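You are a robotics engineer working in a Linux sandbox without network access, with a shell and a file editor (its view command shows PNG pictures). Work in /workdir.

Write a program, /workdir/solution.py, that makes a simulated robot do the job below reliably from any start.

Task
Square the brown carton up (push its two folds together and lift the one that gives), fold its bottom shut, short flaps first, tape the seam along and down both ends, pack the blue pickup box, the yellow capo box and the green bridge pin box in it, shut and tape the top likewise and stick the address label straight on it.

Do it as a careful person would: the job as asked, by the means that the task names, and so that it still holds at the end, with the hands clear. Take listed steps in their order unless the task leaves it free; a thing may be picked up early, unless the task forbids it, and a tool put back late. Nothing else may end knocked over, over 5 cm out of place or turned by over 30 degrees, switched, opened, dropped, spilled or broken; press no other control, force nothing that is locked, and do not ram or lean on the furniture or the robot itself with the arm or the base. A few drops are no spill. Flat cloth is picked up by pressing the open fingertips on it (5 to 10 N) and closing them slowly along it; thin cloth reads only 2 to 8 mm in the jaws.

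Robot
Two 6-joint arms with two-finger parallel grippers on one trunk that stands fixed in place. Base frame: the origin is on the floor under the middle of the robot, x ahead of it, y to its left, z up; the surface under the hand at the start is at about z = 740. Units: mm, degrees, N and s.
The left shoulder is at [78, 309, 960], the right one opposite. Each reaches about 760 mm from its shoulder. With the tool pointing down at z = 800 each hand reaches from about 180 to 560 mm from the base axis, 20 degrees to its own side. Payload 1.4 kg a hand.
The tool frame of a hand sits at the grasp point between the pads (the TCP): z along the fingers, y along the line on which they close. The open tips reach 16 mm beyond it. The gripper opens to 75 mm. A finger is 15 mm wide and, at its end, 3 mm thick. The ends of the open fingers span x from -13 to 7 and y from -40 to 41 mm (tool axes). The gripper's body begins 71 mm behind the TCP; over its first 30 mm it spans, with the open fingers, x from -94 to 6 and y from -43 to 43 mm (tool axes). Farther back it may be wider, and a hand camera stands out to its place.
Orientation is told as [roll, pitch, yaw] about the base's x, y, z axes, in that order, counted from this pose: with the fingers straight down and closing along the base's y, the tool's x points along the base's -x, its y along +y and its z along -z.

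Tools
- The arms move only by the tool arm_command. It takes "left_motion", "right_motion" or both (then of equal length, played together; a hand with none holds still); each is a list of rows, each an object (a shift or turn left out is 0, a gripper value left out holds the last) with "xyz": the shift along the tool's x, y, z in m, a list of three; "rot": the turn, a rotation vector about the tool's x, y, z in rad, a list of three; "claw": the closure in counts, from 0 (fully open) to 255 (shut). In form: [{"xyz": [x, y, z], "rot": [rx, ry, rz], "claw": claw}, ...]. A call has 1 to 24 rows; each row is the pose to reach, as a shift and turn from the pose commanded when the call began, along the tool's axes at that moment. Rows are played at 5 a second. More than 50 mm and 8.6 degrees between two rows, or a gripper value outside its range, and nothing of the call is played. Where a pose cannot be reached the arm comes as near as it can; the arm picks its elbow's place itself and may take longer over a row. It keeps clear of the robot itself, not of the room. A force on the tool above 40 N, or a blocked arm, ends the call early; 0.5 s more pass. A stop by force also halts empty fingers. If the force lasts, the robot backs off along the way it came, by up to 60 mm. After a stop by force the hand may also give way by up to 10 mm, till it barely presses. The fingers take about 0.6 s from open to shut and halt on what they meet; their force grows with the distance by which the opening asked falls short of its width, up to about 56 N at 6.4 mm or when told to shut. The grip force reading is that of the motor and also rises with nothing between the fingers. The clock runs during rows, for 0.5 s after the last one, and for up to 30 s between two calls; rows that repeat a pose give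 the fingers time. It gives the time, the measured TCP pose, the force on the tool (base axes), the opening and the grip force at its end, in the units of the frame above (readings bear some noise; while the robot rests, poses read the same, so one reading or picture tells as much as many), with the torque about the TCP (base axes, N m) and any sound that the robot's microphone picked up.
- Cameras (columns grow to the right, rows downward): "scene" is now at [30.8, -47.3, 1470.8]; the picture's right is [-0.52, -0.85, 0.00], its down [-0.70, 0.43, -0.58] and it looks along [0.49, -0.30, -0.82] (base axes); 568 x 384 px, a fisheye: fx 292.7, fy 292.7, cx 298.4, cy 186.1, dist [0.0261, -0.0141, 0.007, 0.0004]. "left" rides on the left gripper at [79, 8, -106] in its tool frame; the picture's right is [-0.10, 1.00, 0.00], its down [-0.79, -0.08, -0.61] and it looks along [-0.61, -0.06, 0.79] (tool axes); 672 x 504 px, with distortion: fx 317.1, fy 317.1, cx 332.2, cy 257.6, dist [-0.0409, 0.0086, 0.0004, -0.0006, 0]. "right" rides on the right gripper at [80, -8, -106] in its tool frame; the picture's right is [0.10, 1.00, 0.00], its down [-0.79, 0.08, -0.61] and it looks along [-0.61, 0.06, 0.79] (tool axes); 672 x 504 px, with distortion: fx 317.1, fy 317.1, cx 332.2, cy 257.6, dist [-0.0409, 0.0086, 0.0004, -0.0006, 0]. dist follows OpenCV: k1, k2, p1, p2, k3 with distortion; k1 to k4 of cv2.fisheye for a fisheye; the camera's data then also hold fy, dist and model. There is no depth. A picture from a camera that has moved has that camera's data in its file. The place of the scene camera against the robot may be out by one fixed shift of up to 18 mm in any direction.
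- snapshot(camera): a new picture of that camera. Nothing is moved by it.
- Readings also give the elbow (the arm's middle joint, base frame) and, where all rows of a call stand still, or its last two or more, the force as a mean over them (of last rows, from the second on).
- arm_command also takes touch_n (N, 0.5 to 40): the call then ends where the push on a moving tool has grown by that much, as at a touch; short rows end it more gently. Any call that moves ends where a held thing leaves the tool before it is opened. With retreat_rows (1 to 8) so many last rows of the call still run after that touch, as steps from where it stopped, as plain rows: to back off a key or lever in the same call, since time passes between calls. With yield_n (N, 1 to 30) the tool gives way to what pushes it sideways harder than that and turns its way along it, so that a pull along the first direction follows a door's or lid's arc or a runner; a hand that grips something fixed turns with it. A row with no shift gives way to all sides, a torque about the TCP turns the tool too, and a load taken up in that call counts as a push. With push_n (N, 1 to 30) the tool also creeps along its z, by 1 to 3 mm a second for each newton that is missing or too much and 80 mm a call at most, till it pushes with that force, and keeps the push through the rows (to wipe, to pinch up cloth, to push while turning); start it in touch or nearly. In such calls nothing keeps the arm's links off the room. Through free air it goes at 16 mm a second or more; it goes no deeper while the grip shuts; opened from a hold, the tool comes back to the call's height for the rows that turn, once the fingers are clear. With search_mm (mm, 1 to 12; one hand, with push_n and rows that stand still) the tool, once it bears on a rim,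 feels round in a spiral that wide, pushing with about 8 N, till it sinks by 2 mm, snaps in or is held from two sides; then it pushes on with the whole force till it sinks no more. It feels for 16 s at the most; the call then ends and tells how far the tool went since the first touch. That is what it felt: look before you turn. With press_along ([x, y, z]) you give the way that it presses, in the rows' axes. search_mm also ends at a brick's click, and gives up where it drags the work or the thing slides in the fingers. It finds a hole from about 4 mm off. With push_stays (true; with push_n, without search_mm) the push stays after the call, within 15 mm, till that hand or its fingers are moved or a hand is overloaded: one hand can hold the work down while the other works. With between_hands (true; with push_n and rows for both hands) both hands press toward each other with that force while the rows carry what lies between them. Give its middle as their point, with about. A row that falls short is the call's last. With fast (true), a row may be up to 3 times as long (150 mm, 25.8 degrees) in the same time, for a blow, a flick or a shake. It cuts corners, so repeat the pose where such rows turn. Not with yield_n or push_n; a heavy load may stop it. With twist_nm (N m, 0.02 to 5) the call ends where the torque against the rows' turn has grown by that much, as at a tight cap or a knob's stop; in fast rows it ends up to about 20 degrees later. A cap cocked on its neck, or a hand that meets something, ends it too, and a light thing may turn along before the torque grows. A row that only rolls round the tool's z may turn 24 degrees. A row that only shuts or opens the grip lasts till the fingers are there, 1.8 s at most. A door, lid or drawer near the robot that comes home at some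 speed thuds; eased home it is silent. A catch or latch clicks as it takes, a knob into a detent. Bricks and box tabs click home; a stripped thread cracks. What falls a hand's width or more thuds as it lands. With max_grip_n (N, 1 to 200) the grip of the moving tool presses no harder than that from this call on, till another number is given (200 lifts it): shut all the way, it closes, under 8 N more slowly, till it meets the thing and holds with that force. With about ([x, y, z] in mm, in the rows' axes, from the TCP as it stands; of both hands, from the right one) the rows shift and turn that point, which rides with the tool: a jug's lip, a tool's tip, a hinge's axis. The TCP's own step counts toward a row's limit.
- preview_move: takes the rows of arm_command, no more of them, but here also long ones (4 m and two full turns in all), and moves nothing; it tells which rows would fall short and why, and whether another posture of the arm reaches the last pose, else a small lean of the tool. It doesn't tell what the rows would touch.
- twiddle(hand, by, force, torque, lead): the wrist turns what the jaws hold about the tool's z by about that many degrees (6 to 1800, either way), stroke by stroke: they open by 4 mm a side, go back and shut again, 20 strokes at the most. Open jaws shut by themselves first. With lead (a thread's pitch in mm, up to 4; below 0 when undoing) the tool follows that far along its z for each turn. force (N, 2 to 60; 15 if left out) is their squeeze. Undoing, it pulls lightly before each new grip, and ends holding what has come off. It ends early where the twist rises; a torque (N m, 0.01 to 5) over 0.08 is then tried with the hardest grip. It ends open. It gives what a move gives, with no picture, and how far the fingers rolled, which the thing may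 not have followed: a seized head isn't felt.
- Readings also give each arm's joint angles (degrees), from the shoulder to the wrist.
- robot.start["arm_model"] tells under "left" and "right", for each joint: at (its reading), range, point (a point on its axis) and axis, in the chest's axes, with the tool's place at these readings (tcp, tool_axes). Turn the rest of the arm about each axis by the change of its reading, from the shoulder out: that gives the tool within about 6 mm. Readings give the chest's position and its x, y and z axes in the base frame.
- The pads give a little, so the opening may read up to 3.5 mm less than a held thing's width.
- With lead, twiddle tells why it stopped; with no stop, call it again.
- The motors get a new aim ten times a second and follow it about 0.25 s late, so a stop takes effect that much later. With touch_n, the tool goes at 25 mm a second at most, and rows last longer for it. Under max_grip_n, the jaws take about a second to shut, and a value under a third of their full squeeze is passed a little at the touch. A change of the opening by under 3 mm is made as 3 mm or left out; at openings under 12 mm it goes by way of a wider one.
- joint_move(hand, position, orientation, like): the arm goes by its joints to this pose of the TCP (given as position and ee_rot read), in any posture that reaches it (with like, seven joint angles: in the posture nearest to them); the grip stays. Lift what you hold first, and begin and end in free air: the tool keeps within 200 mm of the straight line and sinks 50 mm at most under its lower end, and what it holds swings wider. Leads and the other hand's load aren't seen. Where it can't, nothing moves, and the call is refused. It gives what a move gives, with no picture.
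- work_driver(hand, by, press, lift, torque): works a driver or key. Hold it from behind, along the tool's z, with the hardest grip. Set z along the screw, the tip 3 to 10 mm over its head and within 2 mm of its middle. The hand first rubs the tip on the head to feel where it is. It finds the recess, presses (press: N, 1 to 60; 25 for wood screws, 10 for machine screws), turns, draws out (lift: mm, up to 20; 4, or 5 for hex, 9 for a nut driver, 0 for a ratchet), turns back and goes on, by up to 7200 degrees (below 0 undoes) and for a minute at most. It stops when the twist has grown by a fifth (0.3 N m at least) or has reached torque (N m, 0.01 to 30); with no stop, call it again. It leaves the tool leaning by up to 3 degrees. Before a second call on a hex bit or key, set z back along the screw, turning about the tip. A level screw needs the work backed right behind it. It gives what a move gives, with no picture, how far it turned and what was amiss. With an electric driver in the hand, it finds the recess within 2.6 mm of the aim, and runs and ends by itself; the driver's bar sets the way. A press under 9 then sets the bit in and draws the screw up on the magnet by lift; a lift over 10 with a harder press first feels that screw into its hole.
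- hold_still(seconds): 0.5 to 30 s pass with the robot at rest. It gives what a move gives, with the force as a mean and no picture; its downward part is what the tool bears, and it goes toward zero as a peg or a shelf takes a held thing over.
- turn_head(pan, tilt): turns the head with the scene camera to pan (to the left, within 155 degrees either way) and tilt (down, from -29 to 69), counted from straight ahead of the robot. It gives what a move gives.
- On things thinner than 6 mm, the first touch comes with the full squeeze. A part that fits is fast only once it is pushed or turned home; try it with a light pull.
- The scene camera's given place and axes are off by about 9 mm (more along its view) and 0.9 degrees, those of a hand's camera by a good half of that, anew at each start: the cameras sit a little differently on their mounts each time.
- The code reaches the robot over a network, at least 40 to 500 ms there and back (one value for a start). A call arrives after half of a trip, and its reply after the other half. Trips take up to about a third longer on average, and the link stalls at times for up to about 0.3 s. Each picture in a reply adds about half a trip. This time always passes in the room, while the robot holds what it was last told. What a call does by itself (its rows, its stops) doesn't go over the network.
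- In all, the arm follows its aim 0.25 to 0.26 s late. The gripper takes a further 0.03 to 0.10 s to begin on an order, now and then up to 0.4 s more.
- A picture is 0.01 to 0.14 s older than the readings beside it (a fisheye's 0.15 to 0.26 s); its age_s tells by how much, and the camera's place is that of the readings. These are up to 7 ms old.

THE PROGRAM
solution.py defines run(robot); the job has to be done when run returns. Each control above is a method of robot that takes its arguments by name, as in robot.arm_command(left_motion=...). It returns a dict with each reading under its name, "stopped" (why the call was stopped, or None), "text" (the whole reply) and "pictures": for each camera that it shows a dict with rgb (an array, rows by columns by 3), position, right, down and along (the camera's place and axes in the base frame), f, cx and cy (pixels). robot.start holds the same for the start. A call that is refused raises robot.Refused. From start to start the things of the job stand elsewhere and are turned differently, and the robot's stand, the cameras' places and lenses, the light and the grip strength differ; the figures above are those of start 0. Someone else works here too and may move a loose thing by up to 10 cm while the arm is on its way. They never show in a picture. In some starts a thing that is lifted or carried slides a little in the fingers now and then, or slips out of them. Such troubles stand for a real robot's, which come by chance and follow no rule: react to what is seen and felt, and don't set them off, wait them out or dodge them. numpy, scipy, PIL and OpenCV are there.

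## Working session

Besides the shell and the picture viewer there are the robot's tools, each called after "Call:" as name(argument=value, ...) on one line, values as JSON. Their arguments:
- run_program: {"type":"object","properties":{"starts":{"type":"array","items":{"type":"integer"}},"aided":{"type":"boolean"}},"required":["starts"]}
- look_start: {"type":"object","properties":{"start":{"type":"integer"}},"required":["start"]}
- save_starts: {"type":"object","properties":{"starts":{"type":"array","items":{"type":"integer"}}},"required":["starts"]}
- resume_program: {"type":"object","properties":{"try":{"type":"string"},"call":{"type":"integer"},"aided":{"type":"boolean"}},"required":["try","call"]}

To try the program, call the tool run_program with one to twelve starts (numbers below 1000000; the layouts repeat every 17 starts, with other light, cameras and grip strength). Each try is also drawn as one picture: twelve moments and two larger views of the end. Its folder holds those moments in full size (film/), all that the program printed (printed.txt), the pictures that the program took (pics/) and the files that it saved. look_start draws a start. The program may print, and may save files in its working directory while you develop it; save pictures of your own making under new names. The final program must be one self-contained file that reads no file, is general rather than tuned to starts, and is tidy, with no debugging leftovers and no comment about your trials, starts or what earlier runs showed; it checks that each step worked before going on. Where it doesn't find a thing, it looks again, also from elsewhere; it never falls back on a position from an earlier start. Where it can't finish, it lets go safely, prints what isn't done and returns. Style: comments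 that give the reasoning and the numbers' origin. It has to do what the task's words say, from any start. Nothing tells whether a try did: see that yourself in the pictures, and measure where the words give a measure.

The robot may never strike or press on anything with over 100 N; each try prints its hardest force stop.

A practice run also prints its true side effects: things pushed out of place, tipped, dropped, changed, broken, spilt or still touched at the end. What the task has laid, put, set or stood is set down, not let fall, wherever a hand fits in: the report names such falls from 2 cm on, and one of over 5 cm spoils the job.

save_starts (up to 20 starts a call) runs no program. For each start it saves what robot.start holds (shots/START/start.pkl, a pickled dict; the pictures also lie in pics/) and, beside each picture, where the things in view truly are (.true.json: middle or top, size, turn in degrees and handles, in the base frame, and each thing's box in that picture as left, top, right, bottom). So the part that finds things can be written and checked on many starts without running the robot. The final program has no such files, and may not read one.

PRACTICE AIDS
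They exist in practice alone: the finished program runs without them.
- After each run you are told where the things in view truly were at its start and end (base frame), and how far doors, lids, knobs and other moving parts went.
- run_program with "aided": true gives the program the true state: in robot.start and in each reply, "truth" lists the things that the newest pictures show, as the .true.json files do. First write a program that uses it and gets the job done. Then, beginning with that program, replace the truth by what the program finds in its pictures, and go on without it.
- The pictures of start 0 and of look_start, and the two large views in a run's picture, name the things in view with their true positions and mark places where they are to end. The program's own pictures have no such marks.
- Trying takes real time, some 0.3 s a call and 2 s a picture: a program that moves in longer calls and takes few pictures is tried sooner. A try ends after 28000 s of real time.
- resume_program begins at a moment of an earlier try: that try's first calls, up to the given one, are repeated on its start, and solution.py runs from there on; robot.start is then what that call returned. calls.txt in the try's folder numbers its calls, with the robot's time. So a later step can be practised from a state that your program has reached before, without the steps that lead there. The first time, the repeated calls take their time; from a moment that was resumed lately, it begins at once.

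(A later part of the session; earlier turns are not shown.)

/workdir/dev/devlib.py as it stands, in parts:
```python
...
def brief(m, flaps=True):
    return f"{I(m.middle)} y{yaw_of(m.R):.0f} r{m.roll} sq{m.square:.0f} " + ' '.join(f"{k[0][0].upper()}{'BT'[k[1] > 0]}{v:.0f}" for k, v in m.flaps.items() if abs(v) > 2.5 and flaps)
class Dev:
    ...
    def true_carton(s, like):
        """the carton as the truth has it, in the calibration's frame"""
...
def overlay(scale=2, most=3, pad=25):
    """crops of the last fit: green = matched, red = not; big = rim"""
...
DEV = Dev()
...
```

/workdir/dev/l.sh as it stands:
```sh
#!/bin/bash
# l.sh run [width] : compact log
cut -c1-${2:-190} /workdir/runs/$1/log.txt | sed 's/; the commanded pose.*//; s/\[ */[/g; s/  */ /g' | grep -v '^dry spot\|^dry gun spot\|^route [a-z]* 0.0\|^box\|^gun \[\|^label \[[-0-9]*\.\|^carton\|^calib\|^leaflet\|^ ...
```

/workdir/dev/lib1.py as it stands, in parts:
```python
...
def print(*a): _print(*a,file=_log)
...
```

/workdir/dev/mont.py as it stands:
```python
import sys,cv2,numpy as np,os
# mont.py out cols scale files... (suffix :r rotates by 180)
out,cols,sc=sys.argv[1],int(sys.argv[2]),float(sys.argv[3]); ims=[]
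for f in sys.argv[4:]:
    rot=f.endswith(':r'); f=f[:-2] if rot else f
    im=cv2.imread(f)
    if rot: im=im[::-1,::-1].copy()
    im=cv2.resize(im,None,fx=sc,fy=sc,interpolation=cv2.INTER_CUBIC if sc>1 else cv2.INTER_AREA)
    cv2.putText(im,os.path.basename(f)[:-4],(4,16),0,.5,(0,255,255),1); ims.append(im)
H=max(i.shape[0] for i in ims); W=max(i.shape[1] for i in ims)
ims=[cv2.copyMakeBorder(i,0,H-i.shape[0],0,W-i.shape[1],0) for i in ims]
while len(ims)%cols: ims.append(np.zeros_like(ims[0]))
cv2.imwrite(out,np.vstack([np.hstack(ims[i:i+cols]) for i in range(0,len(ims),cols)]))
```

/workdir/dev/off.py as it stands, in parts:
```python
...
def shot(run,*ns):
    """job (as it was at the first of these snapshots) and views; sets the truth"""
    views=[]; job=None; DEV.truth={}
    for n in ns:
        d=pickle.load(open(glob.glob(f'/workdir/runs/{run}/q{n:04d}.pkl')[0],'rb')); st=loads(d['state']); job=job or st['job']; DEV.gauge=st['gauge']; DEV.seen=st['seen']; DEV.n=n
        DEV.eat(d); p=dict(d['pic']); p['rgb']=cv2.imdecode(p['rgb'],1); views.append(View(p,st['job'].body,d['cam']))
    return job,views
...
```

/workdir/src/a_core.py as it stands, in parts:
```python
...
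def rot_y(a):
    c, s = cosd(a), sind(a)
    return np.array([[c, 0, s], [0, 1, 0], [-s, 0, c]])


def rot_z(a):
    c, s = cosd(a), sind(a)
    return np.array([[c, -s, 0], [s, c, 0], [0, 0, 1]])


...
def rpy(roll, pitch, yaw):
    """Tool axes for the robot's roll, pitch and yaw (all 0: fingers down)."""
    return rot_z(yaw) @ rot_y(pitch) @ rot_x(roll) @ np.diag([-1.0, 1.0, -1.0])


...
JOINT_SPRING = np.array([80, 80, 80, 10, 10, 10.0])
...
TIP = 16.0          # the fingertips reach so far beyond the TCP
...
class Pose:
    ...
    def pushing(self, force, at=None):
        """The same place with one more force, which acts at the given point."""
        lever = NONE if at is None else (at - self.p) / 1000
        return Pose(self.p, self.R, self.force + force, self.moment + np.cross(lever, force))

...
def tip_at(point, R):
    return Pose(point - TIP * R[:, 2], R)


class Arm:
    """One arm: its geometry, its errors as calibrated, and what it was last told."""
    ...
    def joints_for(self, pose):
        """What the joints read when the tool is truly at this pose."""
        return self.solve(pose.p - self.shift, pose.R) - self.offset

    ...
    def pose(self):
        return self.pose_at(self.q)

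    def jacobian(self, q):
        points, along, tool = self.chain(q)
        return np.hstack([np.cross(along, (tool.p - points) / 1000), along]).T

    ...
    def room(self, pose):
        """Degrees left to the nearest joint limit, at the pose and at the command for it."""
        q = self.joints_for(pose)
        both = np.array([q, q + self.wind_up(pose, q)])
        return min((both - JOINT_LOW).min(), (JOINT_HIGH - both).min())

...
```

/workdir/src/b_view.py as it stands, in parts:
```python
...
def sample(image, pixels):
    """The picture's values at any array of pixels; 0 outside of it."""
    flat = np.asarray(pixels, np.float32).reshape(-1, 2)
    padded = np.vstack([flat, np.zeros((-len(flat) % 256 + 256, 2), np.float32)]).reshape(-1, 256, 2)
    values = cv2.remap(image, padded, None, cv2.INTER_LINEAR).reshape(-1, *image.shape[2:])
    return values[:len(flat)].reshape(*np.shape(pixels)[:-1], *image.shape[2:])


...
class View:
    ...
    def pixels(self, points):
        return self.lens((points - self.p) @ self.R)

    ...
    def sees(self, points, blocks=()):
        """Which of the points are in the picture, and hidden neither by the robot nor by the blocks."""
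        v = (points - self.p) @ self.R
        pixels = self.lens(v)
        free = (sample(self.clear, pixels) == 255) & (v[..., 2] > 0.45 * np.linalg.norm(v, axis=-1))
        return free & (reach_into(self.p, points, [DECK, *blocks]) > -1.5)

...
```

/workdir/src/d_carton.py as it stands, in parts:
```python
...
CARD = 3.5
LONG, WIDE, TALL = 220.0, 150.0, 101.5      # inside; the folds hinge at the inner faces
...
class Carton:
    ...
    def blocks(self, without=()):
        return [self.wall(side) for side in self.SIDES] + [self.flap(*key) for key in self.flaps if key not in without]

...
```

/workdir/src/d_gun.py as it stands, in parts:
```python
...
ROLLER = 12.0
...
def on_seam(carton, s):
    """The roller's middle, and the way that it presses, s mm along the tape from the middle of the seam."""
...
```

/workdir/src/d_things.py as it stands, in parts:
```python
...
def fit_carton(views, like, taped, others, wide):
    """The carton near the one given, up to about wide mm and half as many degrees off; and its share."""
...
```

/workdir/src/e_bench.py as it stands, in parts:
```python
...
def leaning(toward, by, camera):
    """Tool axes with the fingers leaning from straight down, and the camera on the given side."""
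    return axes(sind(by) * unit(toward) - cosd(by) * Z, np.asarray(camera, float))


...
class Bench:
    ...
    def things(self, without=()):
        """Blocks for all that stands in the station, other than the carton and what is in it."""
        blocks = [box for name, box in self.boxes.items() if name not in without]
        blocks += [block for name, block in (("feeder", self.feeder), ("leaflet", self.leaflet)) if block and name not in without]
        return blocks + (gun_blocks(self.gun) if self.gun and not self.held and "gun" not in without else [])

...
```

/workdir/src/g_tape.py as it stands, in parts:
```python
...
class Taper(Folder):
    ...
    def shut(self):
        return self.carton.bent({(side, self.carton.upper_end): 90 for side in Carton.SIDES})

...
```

```bash
cd /workdir; dev/l.sh 092_start4 170 | sed -n '/tape the bottom/,/watch/p' | grep 'roll \[\|TEXT\|shut' | sed 's/ w 2[0-9.]*//; s/roll //' | paste - - ; echo; dev/l.sh 092_start14 150 | sed -n '/== 732/,/== 825/p' | grep 'roll \[\|TEXT\|shut\|close\|watch\|hand'| sed 's/ w 2[0-9.]*//; s/roll //' | paste - -; grep TEXT runs/092_start14/log.txt;  python3 dev/mont.py tmp/m.png 2 0.8 runs/092_start4/v0399l.jpg runs/092_start4/v0402r.jpg runs/092_start14/v082[0-5]l.jpg  runs/092_start14/v082[3-5]r.jpg; ls runs/092_start4/v0{39,40}*
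```

```text
 343 shut l err [-9 3 -6] F [2 -1 -12]	 345 [-187 -5 2] err [1 -1 -1] L [-9 2 -6] 0
 346 [-144 -5 6] err [3 -4 -3] L [-9 1 -6] 2	 347 [-104 0 0 6] err [1 -1 -2] L [-9 3 -6] 2
 353 [-104 0 2] err [-4 1 2] L [-9 3 -6] 3	 354 [0 5 7] err [-8 -2 -1] L [-9 3 -6] 6
 358 [104 35 7] err [-9 -3 0] L [0 -2 0] 11	 359 [104 49 1] err [0 -1 0] L [0 -2 -1] 11
 367 [147 49 0 6] err [0 0 9] L [-2 4 -8] 12	 373 [147 49 2] err [4 2 7] L [-2 4 -8] 12
 374 [147 49 2] err [1 2 6] L [-3 4 -9] 12	 375 [192 49 5] err [0 16 43] L [-3 4 -8] 12
376 TEXT ['heard: rip, snap']	 376 [192 33 5] err [-12 -16 -17] L [-3 4 -8] 14
 377 [192 45 0 10] err [6 -9 -28] L [-3 5 -8] 14	

 748 in hand taken centre [1 1 -5] handle [1 1 -5] tilt 0 0	 753 in hand upright centre [7 -1 0] handle [8 -1 3] tilt 92 90
 756 close [422 -212 794] y-58 r90 sq88 FB90 FT42 RB90 RT89 BB90 BT41 LB90 LT89 | err [1 1 2] [0 0 0] sq1 	 764 shut l err [-5 3 -6] F [0 0 -12]
 768 [-187 -5 2] err [0 0 1] L [-5 3 -6] 14	769 TEXT ['heard: rip, snap, rip, rip']
 769 [-144 -5 6] err [3 1 -1] L [-4 2 -5] 18	 770 [-104 0 0 6] err [-2 2 2] L [-4 3 -6] 18
 774 [-104 0 2] err [-3 3 3] L [-4 3 -6] 19	 775 [-104 0 2] err [-2 1 1] L [-4 3 -6] 19
 776 [0 5 7] err [-8 -2 -1] L [-4 3 -6] 22	 780 [104 35 7] err [-7 -3 -2] L [-1 1 1] 27
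 781 [104 49 1] err [1 0 -2] L [-1 1 1] 27	 789 [147 49 0 6] err [1 1 0] L [-3 2 -12] 27
 792 [147 49 2] err [3 2 0] L [-4 3 -12] 27	 793 [147 49 2] err [1 2 -2] L [-4 3 -12] 27
794 TEXT ['heard: rip, rip, snap, rip']	 794 [192 49 5] err [-2 1 2] L [-3 4 -12] 31
795 TEXT ['heard: snap']	 795 [192 33 5] err [-1 3 6] L [-3 4 -12] 32
 796 [192 45 0 10] err [2 -1 -4] L [-4 2 -12] 32	 808 in hand back centre [4 1 -8] handle [4 2 -6] tilt 1 0
 819 watch [420 -210 792] y-57 r90 sq88 FB90 FT87 RB90 RT92 BB90 BT75 LB90 LT86 | err [0 2 0] [0 0 0] sq0 TRUE BT90 LT92	 825 watch [421 -211 793] y-57 r90 sq87 FB90 FT90 RB90 RT90 BB90 BT90 LB90 LT90 | err [0 0 0] [0 0 0] sq0 
364 TEXT ['heard: snap']
769 TEXT ['heard: rip, snap, rip, rip']
794 TEXT ['heard: rip, rip, snap, rip']
795 TEXT ['heard: snap']
runs/092_start4/v0398s.jpg
runs/092_start4/v0399l.jpg
runs/092_start4/v0400r.jpg
runs/092_start4/v0402r.jpg
runs/092_start4/v0404s.jpg
runs/092_start4/v0405l.jpg
runs/092_start4/v0406r.jpg
```

View /workdir/tmp/m.png

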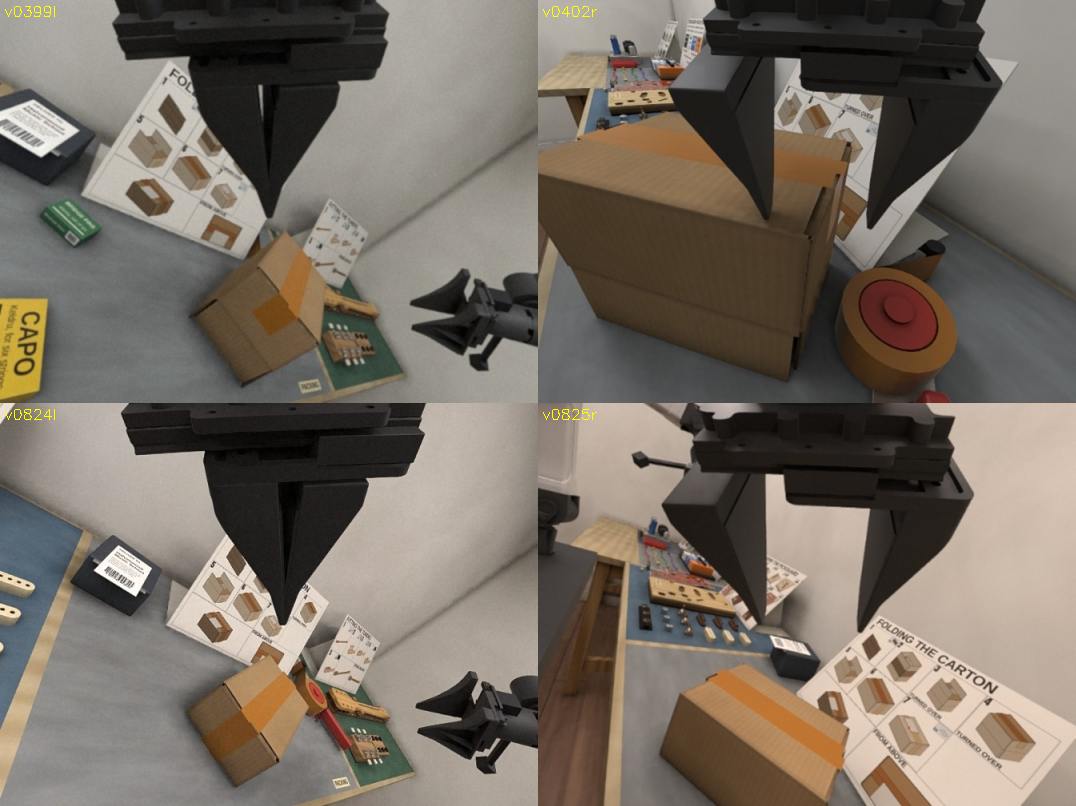

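```bash
cd /workdir; cat > tmp/t4.py <<'E'
from off import *
# unrolled strip from given pictures: t4.py run n...
run=sys.argv[1]; job,views=shot(run,*map(int,sys.argv[2:]))
c=job.shut(); c,s=fit_carton(views,c,{-1,c.upper_end},job.things(),6)
edge=LONG/2+CARD+np.pi/2*ROLLER
S=np.r_[np.arange(-edge-95,-edge,.5),np.arange(-113,113,.5),np.arange(edge,edge+95,.5)]
line=np.array([r+(ROLLER-.5)*p for r,p in (on_seam(c,s) for s in S)]); pts=line[None]+np.arange(-45,45,.5)[:,None,None]*np.cross(c.way,Z)
cv2.imwrite('tmp/m.png',np.vstack([np.clip(sample(v.rgb,v.pixels(pts))*1.4,0,255).astype(np.uint8)[...,::-1]*v.sees(pts,c.blocks())[...,None].astype(np.uint8) for v in views]))
E
ls runs/092_start14/v08[12]* | tr '\n' ' '; dev/py tmp/t4.py 092_start14 823 824 825 821; sed -n '769p;794,795p' runs/092_start14/calls.txt | cut -c1-300
```

```text
runs/092_start14/v0817s.jpg runs/092_start14/v0818l.jpg runs/092_start14/v0819r.jpg runs/092_start14/v0821r.jpg runs/092_start14/v0823s.jpg runs/092_start14/v0824l.jpg runs/092_start14/v0825r.jpg 769 1408.4 s arm_command
794 1467.1 s arm_command
795 1469.7 s arm_command
```

View /workdir/tmp/m.png

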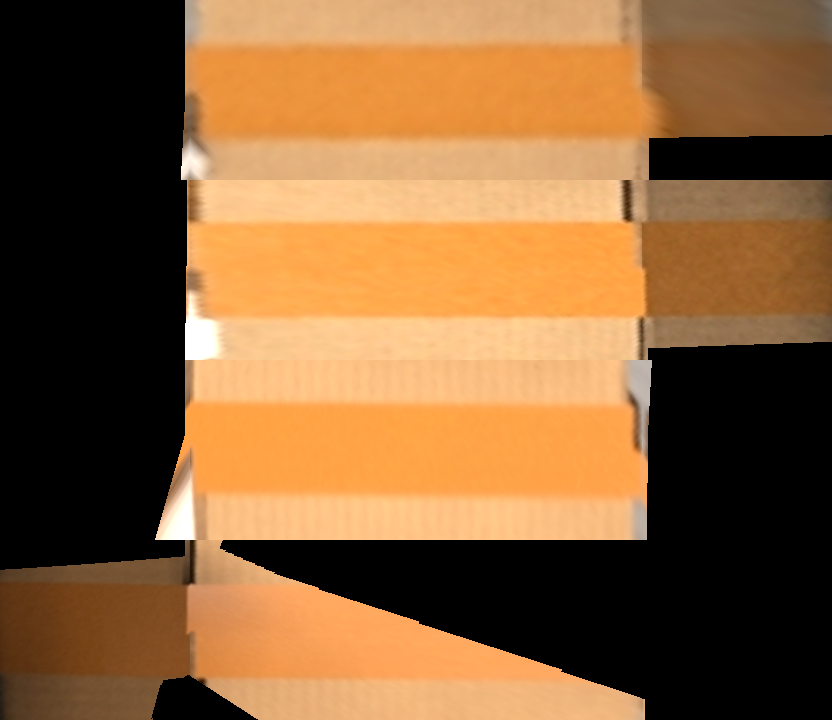

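```bash
cd /workdir; grep -B12 ' 400 watch' runs/092_start4/log.txt | grep '^carton' | paste -s; cat > tmp/t5.py <<'E'
from off import *
job,views=shot('092_start4',398,399,400)
m=DEV.true_carton(job.carton); print(brief(m),'|',brief(job.carton))
c,s=fit_carton(views,m,set(),job.things(),5); print(brief(c),s); cv2.imwrite('tmp/m.png',overlay())
E
dev/py tmp/t5.py
```

```text
carton 0.2 [ 388.8 -203.8  866.1] 270	carton 0.23 [ 447.3 -194.8  817. ] 0	carton 0.21 [ 426.7 -244.4  820.7] 0	carton 0.63 [ 419.2 -217.6  791.9] 90	carton 0.24 [ 428.6 -255.1  792.6] 90	carton 0.18 [ 458.4 -210.5  825.2] 180	carton 0.18 [ 432.9 -200.7  822.3] 180
[419 -216 866] y-48 r270 sq87 FB90 RB91 BB90 LB91 LT9 | [386 -212 869] y-64 r270 sq88 FB90 RB90 RT3 BB90 BT-4 LB90 LT7
[418 -216 866] y-48 r270 sq88 FB81 RB92 BB88 LB91 LT9 0.8623853211009175
```

View /workdir/tmp/m.png

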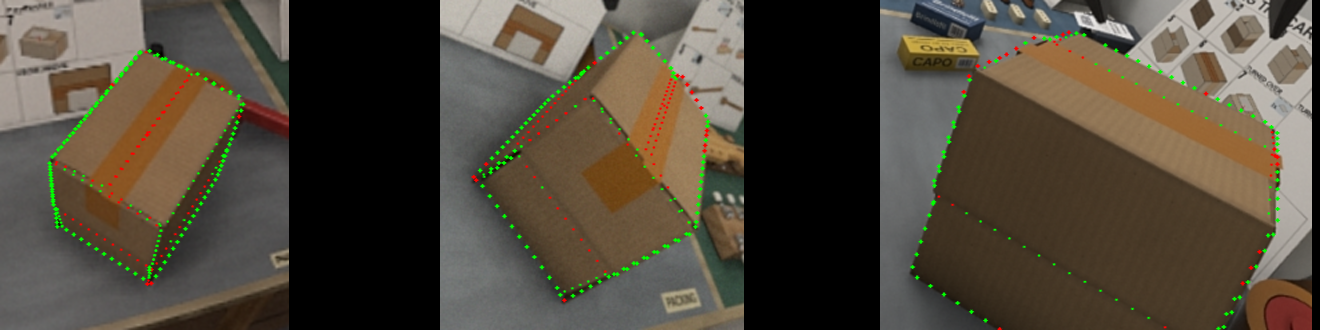

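```bash
cd /workdir; cat > tmp/t6.py <<'E'
from off import *
def fmax(arm,pose,d):
    q=arm.joints_for(pose); J=arm.jacobian(q); p=pose.pushing(d,pose.p+TIP*pose.R[:,2])
    w=J.T@np.r_[p.force,p.moment]/JOINT_SPRING; return 110/(1000*np.linalg.norm(J[:3]@w)), arm.room(pose)
r,l=Arm('right'),Arm('left')
for x,y in ((380,-400),(440,-400),(350,-470),(380,-280)):
    print('R',x,y,[ (roll,pitch,yaw,*np.round(fmax(r,tip_at(np.array([x,y,770.]),rot_z(yaw)@rot_y(-pitch)@rpy(roll,0,0)),Y)).astype(int).tolist()) for roll,pitch,yaw in ((0,0,0),(20,0,0),(35,0,0),(45,0,0),(55,0,0),(0,25,0),(0,-15,0))])
    print('   spun',[ (lean,*np.round(fmax(r,tip_at(np.array([x,y,770.]),leaning(Y,lean,c*Y)),Y)).astype(int).tolist()) for c in (1,-1) for lean in (0,15,35)])
for x,y in ((380,-50),(440,-100),(330,-40)):
    print('L',x,y,[ (roll,*np.round(fmax(l,tip_at(np.array([x,y,743.]),rpy(-roll,0,0)),-Y-0.3*Z)).astype(int).tolist()) for roll in (0,30,44,55)])
E
dev/py tmp/t6.py; ls runs/035* | head -20; head -c 1500 runs/035*/log.txt
```

```text
R 380 -400 [(0, 0, 0, 22, 48), (20, 0, 0, 21, 37), (35, 0, 0, 22, 25), (45, 0, 0, 24, 14), (55, 0, 0, 29, 2), (0, 25, 0, 20, 41), (0, -15, 0, 23, 27)]
   spun [(0, 20, 51), (15, 20, 43), (35, 25, 27), (0, 24, 18), (15, 21, 9), (35, 21, -5)]
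R 440 -400 [(0, 0, 0, 21, 39), (20, 0, 0, 20, 28), (35, 0, 0, 21, 15), (45, 0, 0, 24, 3), (55, 0, 0, 28, -19), (0, 25, 0, 20, 56), (0, -15, 0, 21, 13)]
   spun [(0, 19, 44), (15, 20, 36), (35, 25, 20), (0, 22, 20), (15, 20, 12), (35, 20, 0)]
R 350 -470 [(0, 0, 0, 19, 48), (20, 0, 0, 18, 32), (35, 0, 0, 20, 16), (45, 0, 0, 23, 3), (55, 0, 0, 28, -12), (0, 25, 0, 16, 43), (0, -15, 0, 21, 29)]
   spun [(0, 17, 50), (15, 18, 37), (35, 24, 17), (0, 20, 5), (15, 18, -4), (35, 19, -17)]
R 380 -280 [(0, 0, 0, 24, 49), (20, 0, 0, 25, 48), (35, 0, 0, 26, 44), (45, 0, 0, 28, 38), (55, 0, 0, 33, 29), (0, 25, 0, 24, 37), (0, -15, 0, 24, 28)]
   spun [(0, 25, 32), (15, 26, 41), (35, 30, 47), (0, 24, 39), (15, 24, 31), (35, 25, 18)]
L 380 -50 [(0, 17, 27), (30, 25, 64), (44, 36, 52), (55, 50, 42)]
L 440 -100 [(0, 107, -39), (30, 24, 36), (44, 32, 52), (55, 40, 43)]
L 330 -40 [(0, 16, 38), (30, 25, 65), (44, 36, 53), (55, 53, 44)]
calls.txt
film
film.png
log.txt
p003.pkl
p015.pkl
p017.pkl
p019.pkl
p021.pkl
p026.pkl
p034.pkl
p036.pkl
p038.pkl
p040.pkl
p042.pkl
p047.pkl
p059.pkl
p061.pkl
p063.pkl
p068.pkl
2 l goal [ 90. 560. 950.] err [0.2 0.7 1.4] [ 0.1  0.2 -0.3] F [0. 0. 0.] [0.6, -0.8, 0.5] w 75.2
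2 r goal [  90. -560.  950.] err [0.1 2.2 1.3] [ 0.2 -0.  -0.1] F [0. 0. 0.] [0.2, -1.4, -0.3] w 75.2
route left 0.0 26
route right 0.0 18
(38, 0, 0, 0, 0, 25, 7) 10:2/3 14:2/4 18:2/4 22:12/0 ltip [-107.2   -4.5    1.7]
    26 C[386.0, -151.0, 742.0] y-86.0 t0 BBF=0 BTF=0 BW=178 FBF=0 FTF=0 LBF=0 LTF=0 LW=2
(28, 0, 0, 0, 0, 25, 7) 10:2/3 14:2/4 18:2/4 22:2/4 26:12/0 ltip [-107.4   -2.2    0.8]
    47 C[384.0, -144.0, 742.0] y-87.0 t0 BBF=0 BTF=0 BW=178 FBF=0 FTF=0 LBF=0 LTF=0 LW=2 RBF=-0
(44, 10, 0, 0, 0, 25, 7) 10:2/3 14:2/4 18:12/0 ltip [-114.7   -3.3    0.7]
    68 C[386.0, -133.0, 742.0] y-87.0 t0 BBF=0 BTF=0 BW=178 FBF=0 FTF=0 LBF=0 LTF=0 LW=2
(38, 15, 15, 0, 0, 25, 7) 10:2/3 14:2/4 18:2/4 22:2/4 26:12/0 ltip [-111.9   -4.3    2.5]
    92 C[382.0, -119.0, 758.0] y-88.0 t5 BBF=0 BTF=0 BW=178 FBF=0 FTF=0 LBF=0 LTF=0 LW=2 RBF=0
(30, 10, 10, 0, 0, 25, 7) 10:4/3 14:12/0 ltip [-113.7   -1.5   -0.1]
    111 C[358.0, -99.0, 756.0] y-95.0 t4 BBF=0 BTF=-1 BW=178 FBF=0 FTF=1 LBF=0 LTF=-1 LW=2 RBF=0
(20, 0, 0, 16, 0, 25, 7) 10:8/9 ltip [-103.4    0.3    3. ]
    128 C[338.0, -103.0, 758.0] y-109.0 t8 BBF=-1 BTF=-2 BW=178 FBF=4 FTF=2 LBF=-3 LTF=-2 LW=2
(35, 0, 0, 16, 0, 25, 7) 10:7/8 ltip [-111.4    1.     5.3]
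    145 C[332.0, -77.0, 759.0] y-117.0 t8 BBF=-1 BTF=-2 BW=178 FBF=1 FTF=2 LBF=-1 LTF=-2 LW=2
146 TEXT ["right hand out of reach, approached as far as the arm can: row 3 (row 3: t
```

```bash
cd /workdir; wc -l src/*.py; ls runs | tail -12
```

```text
   369 src/a_core.py
   289 src/b_view.py
   177 src/c_plan.py
   165 src/c_sight.py
    99 src/d_carton.py
    47 src/d_gun.py
   181 src/d_things.py
   208 src/e_bench.py
   400 src/f_carton.py
   234 src/g_tape.py
   248 src/h_pack.py
   114 src/i_run.py
  2531 total
088_start0
089_start0
090_start0
091_start0
091_start11
091_start2
092_start0
092_start1
092_start10
092_start11
092_start14
092_start4
```

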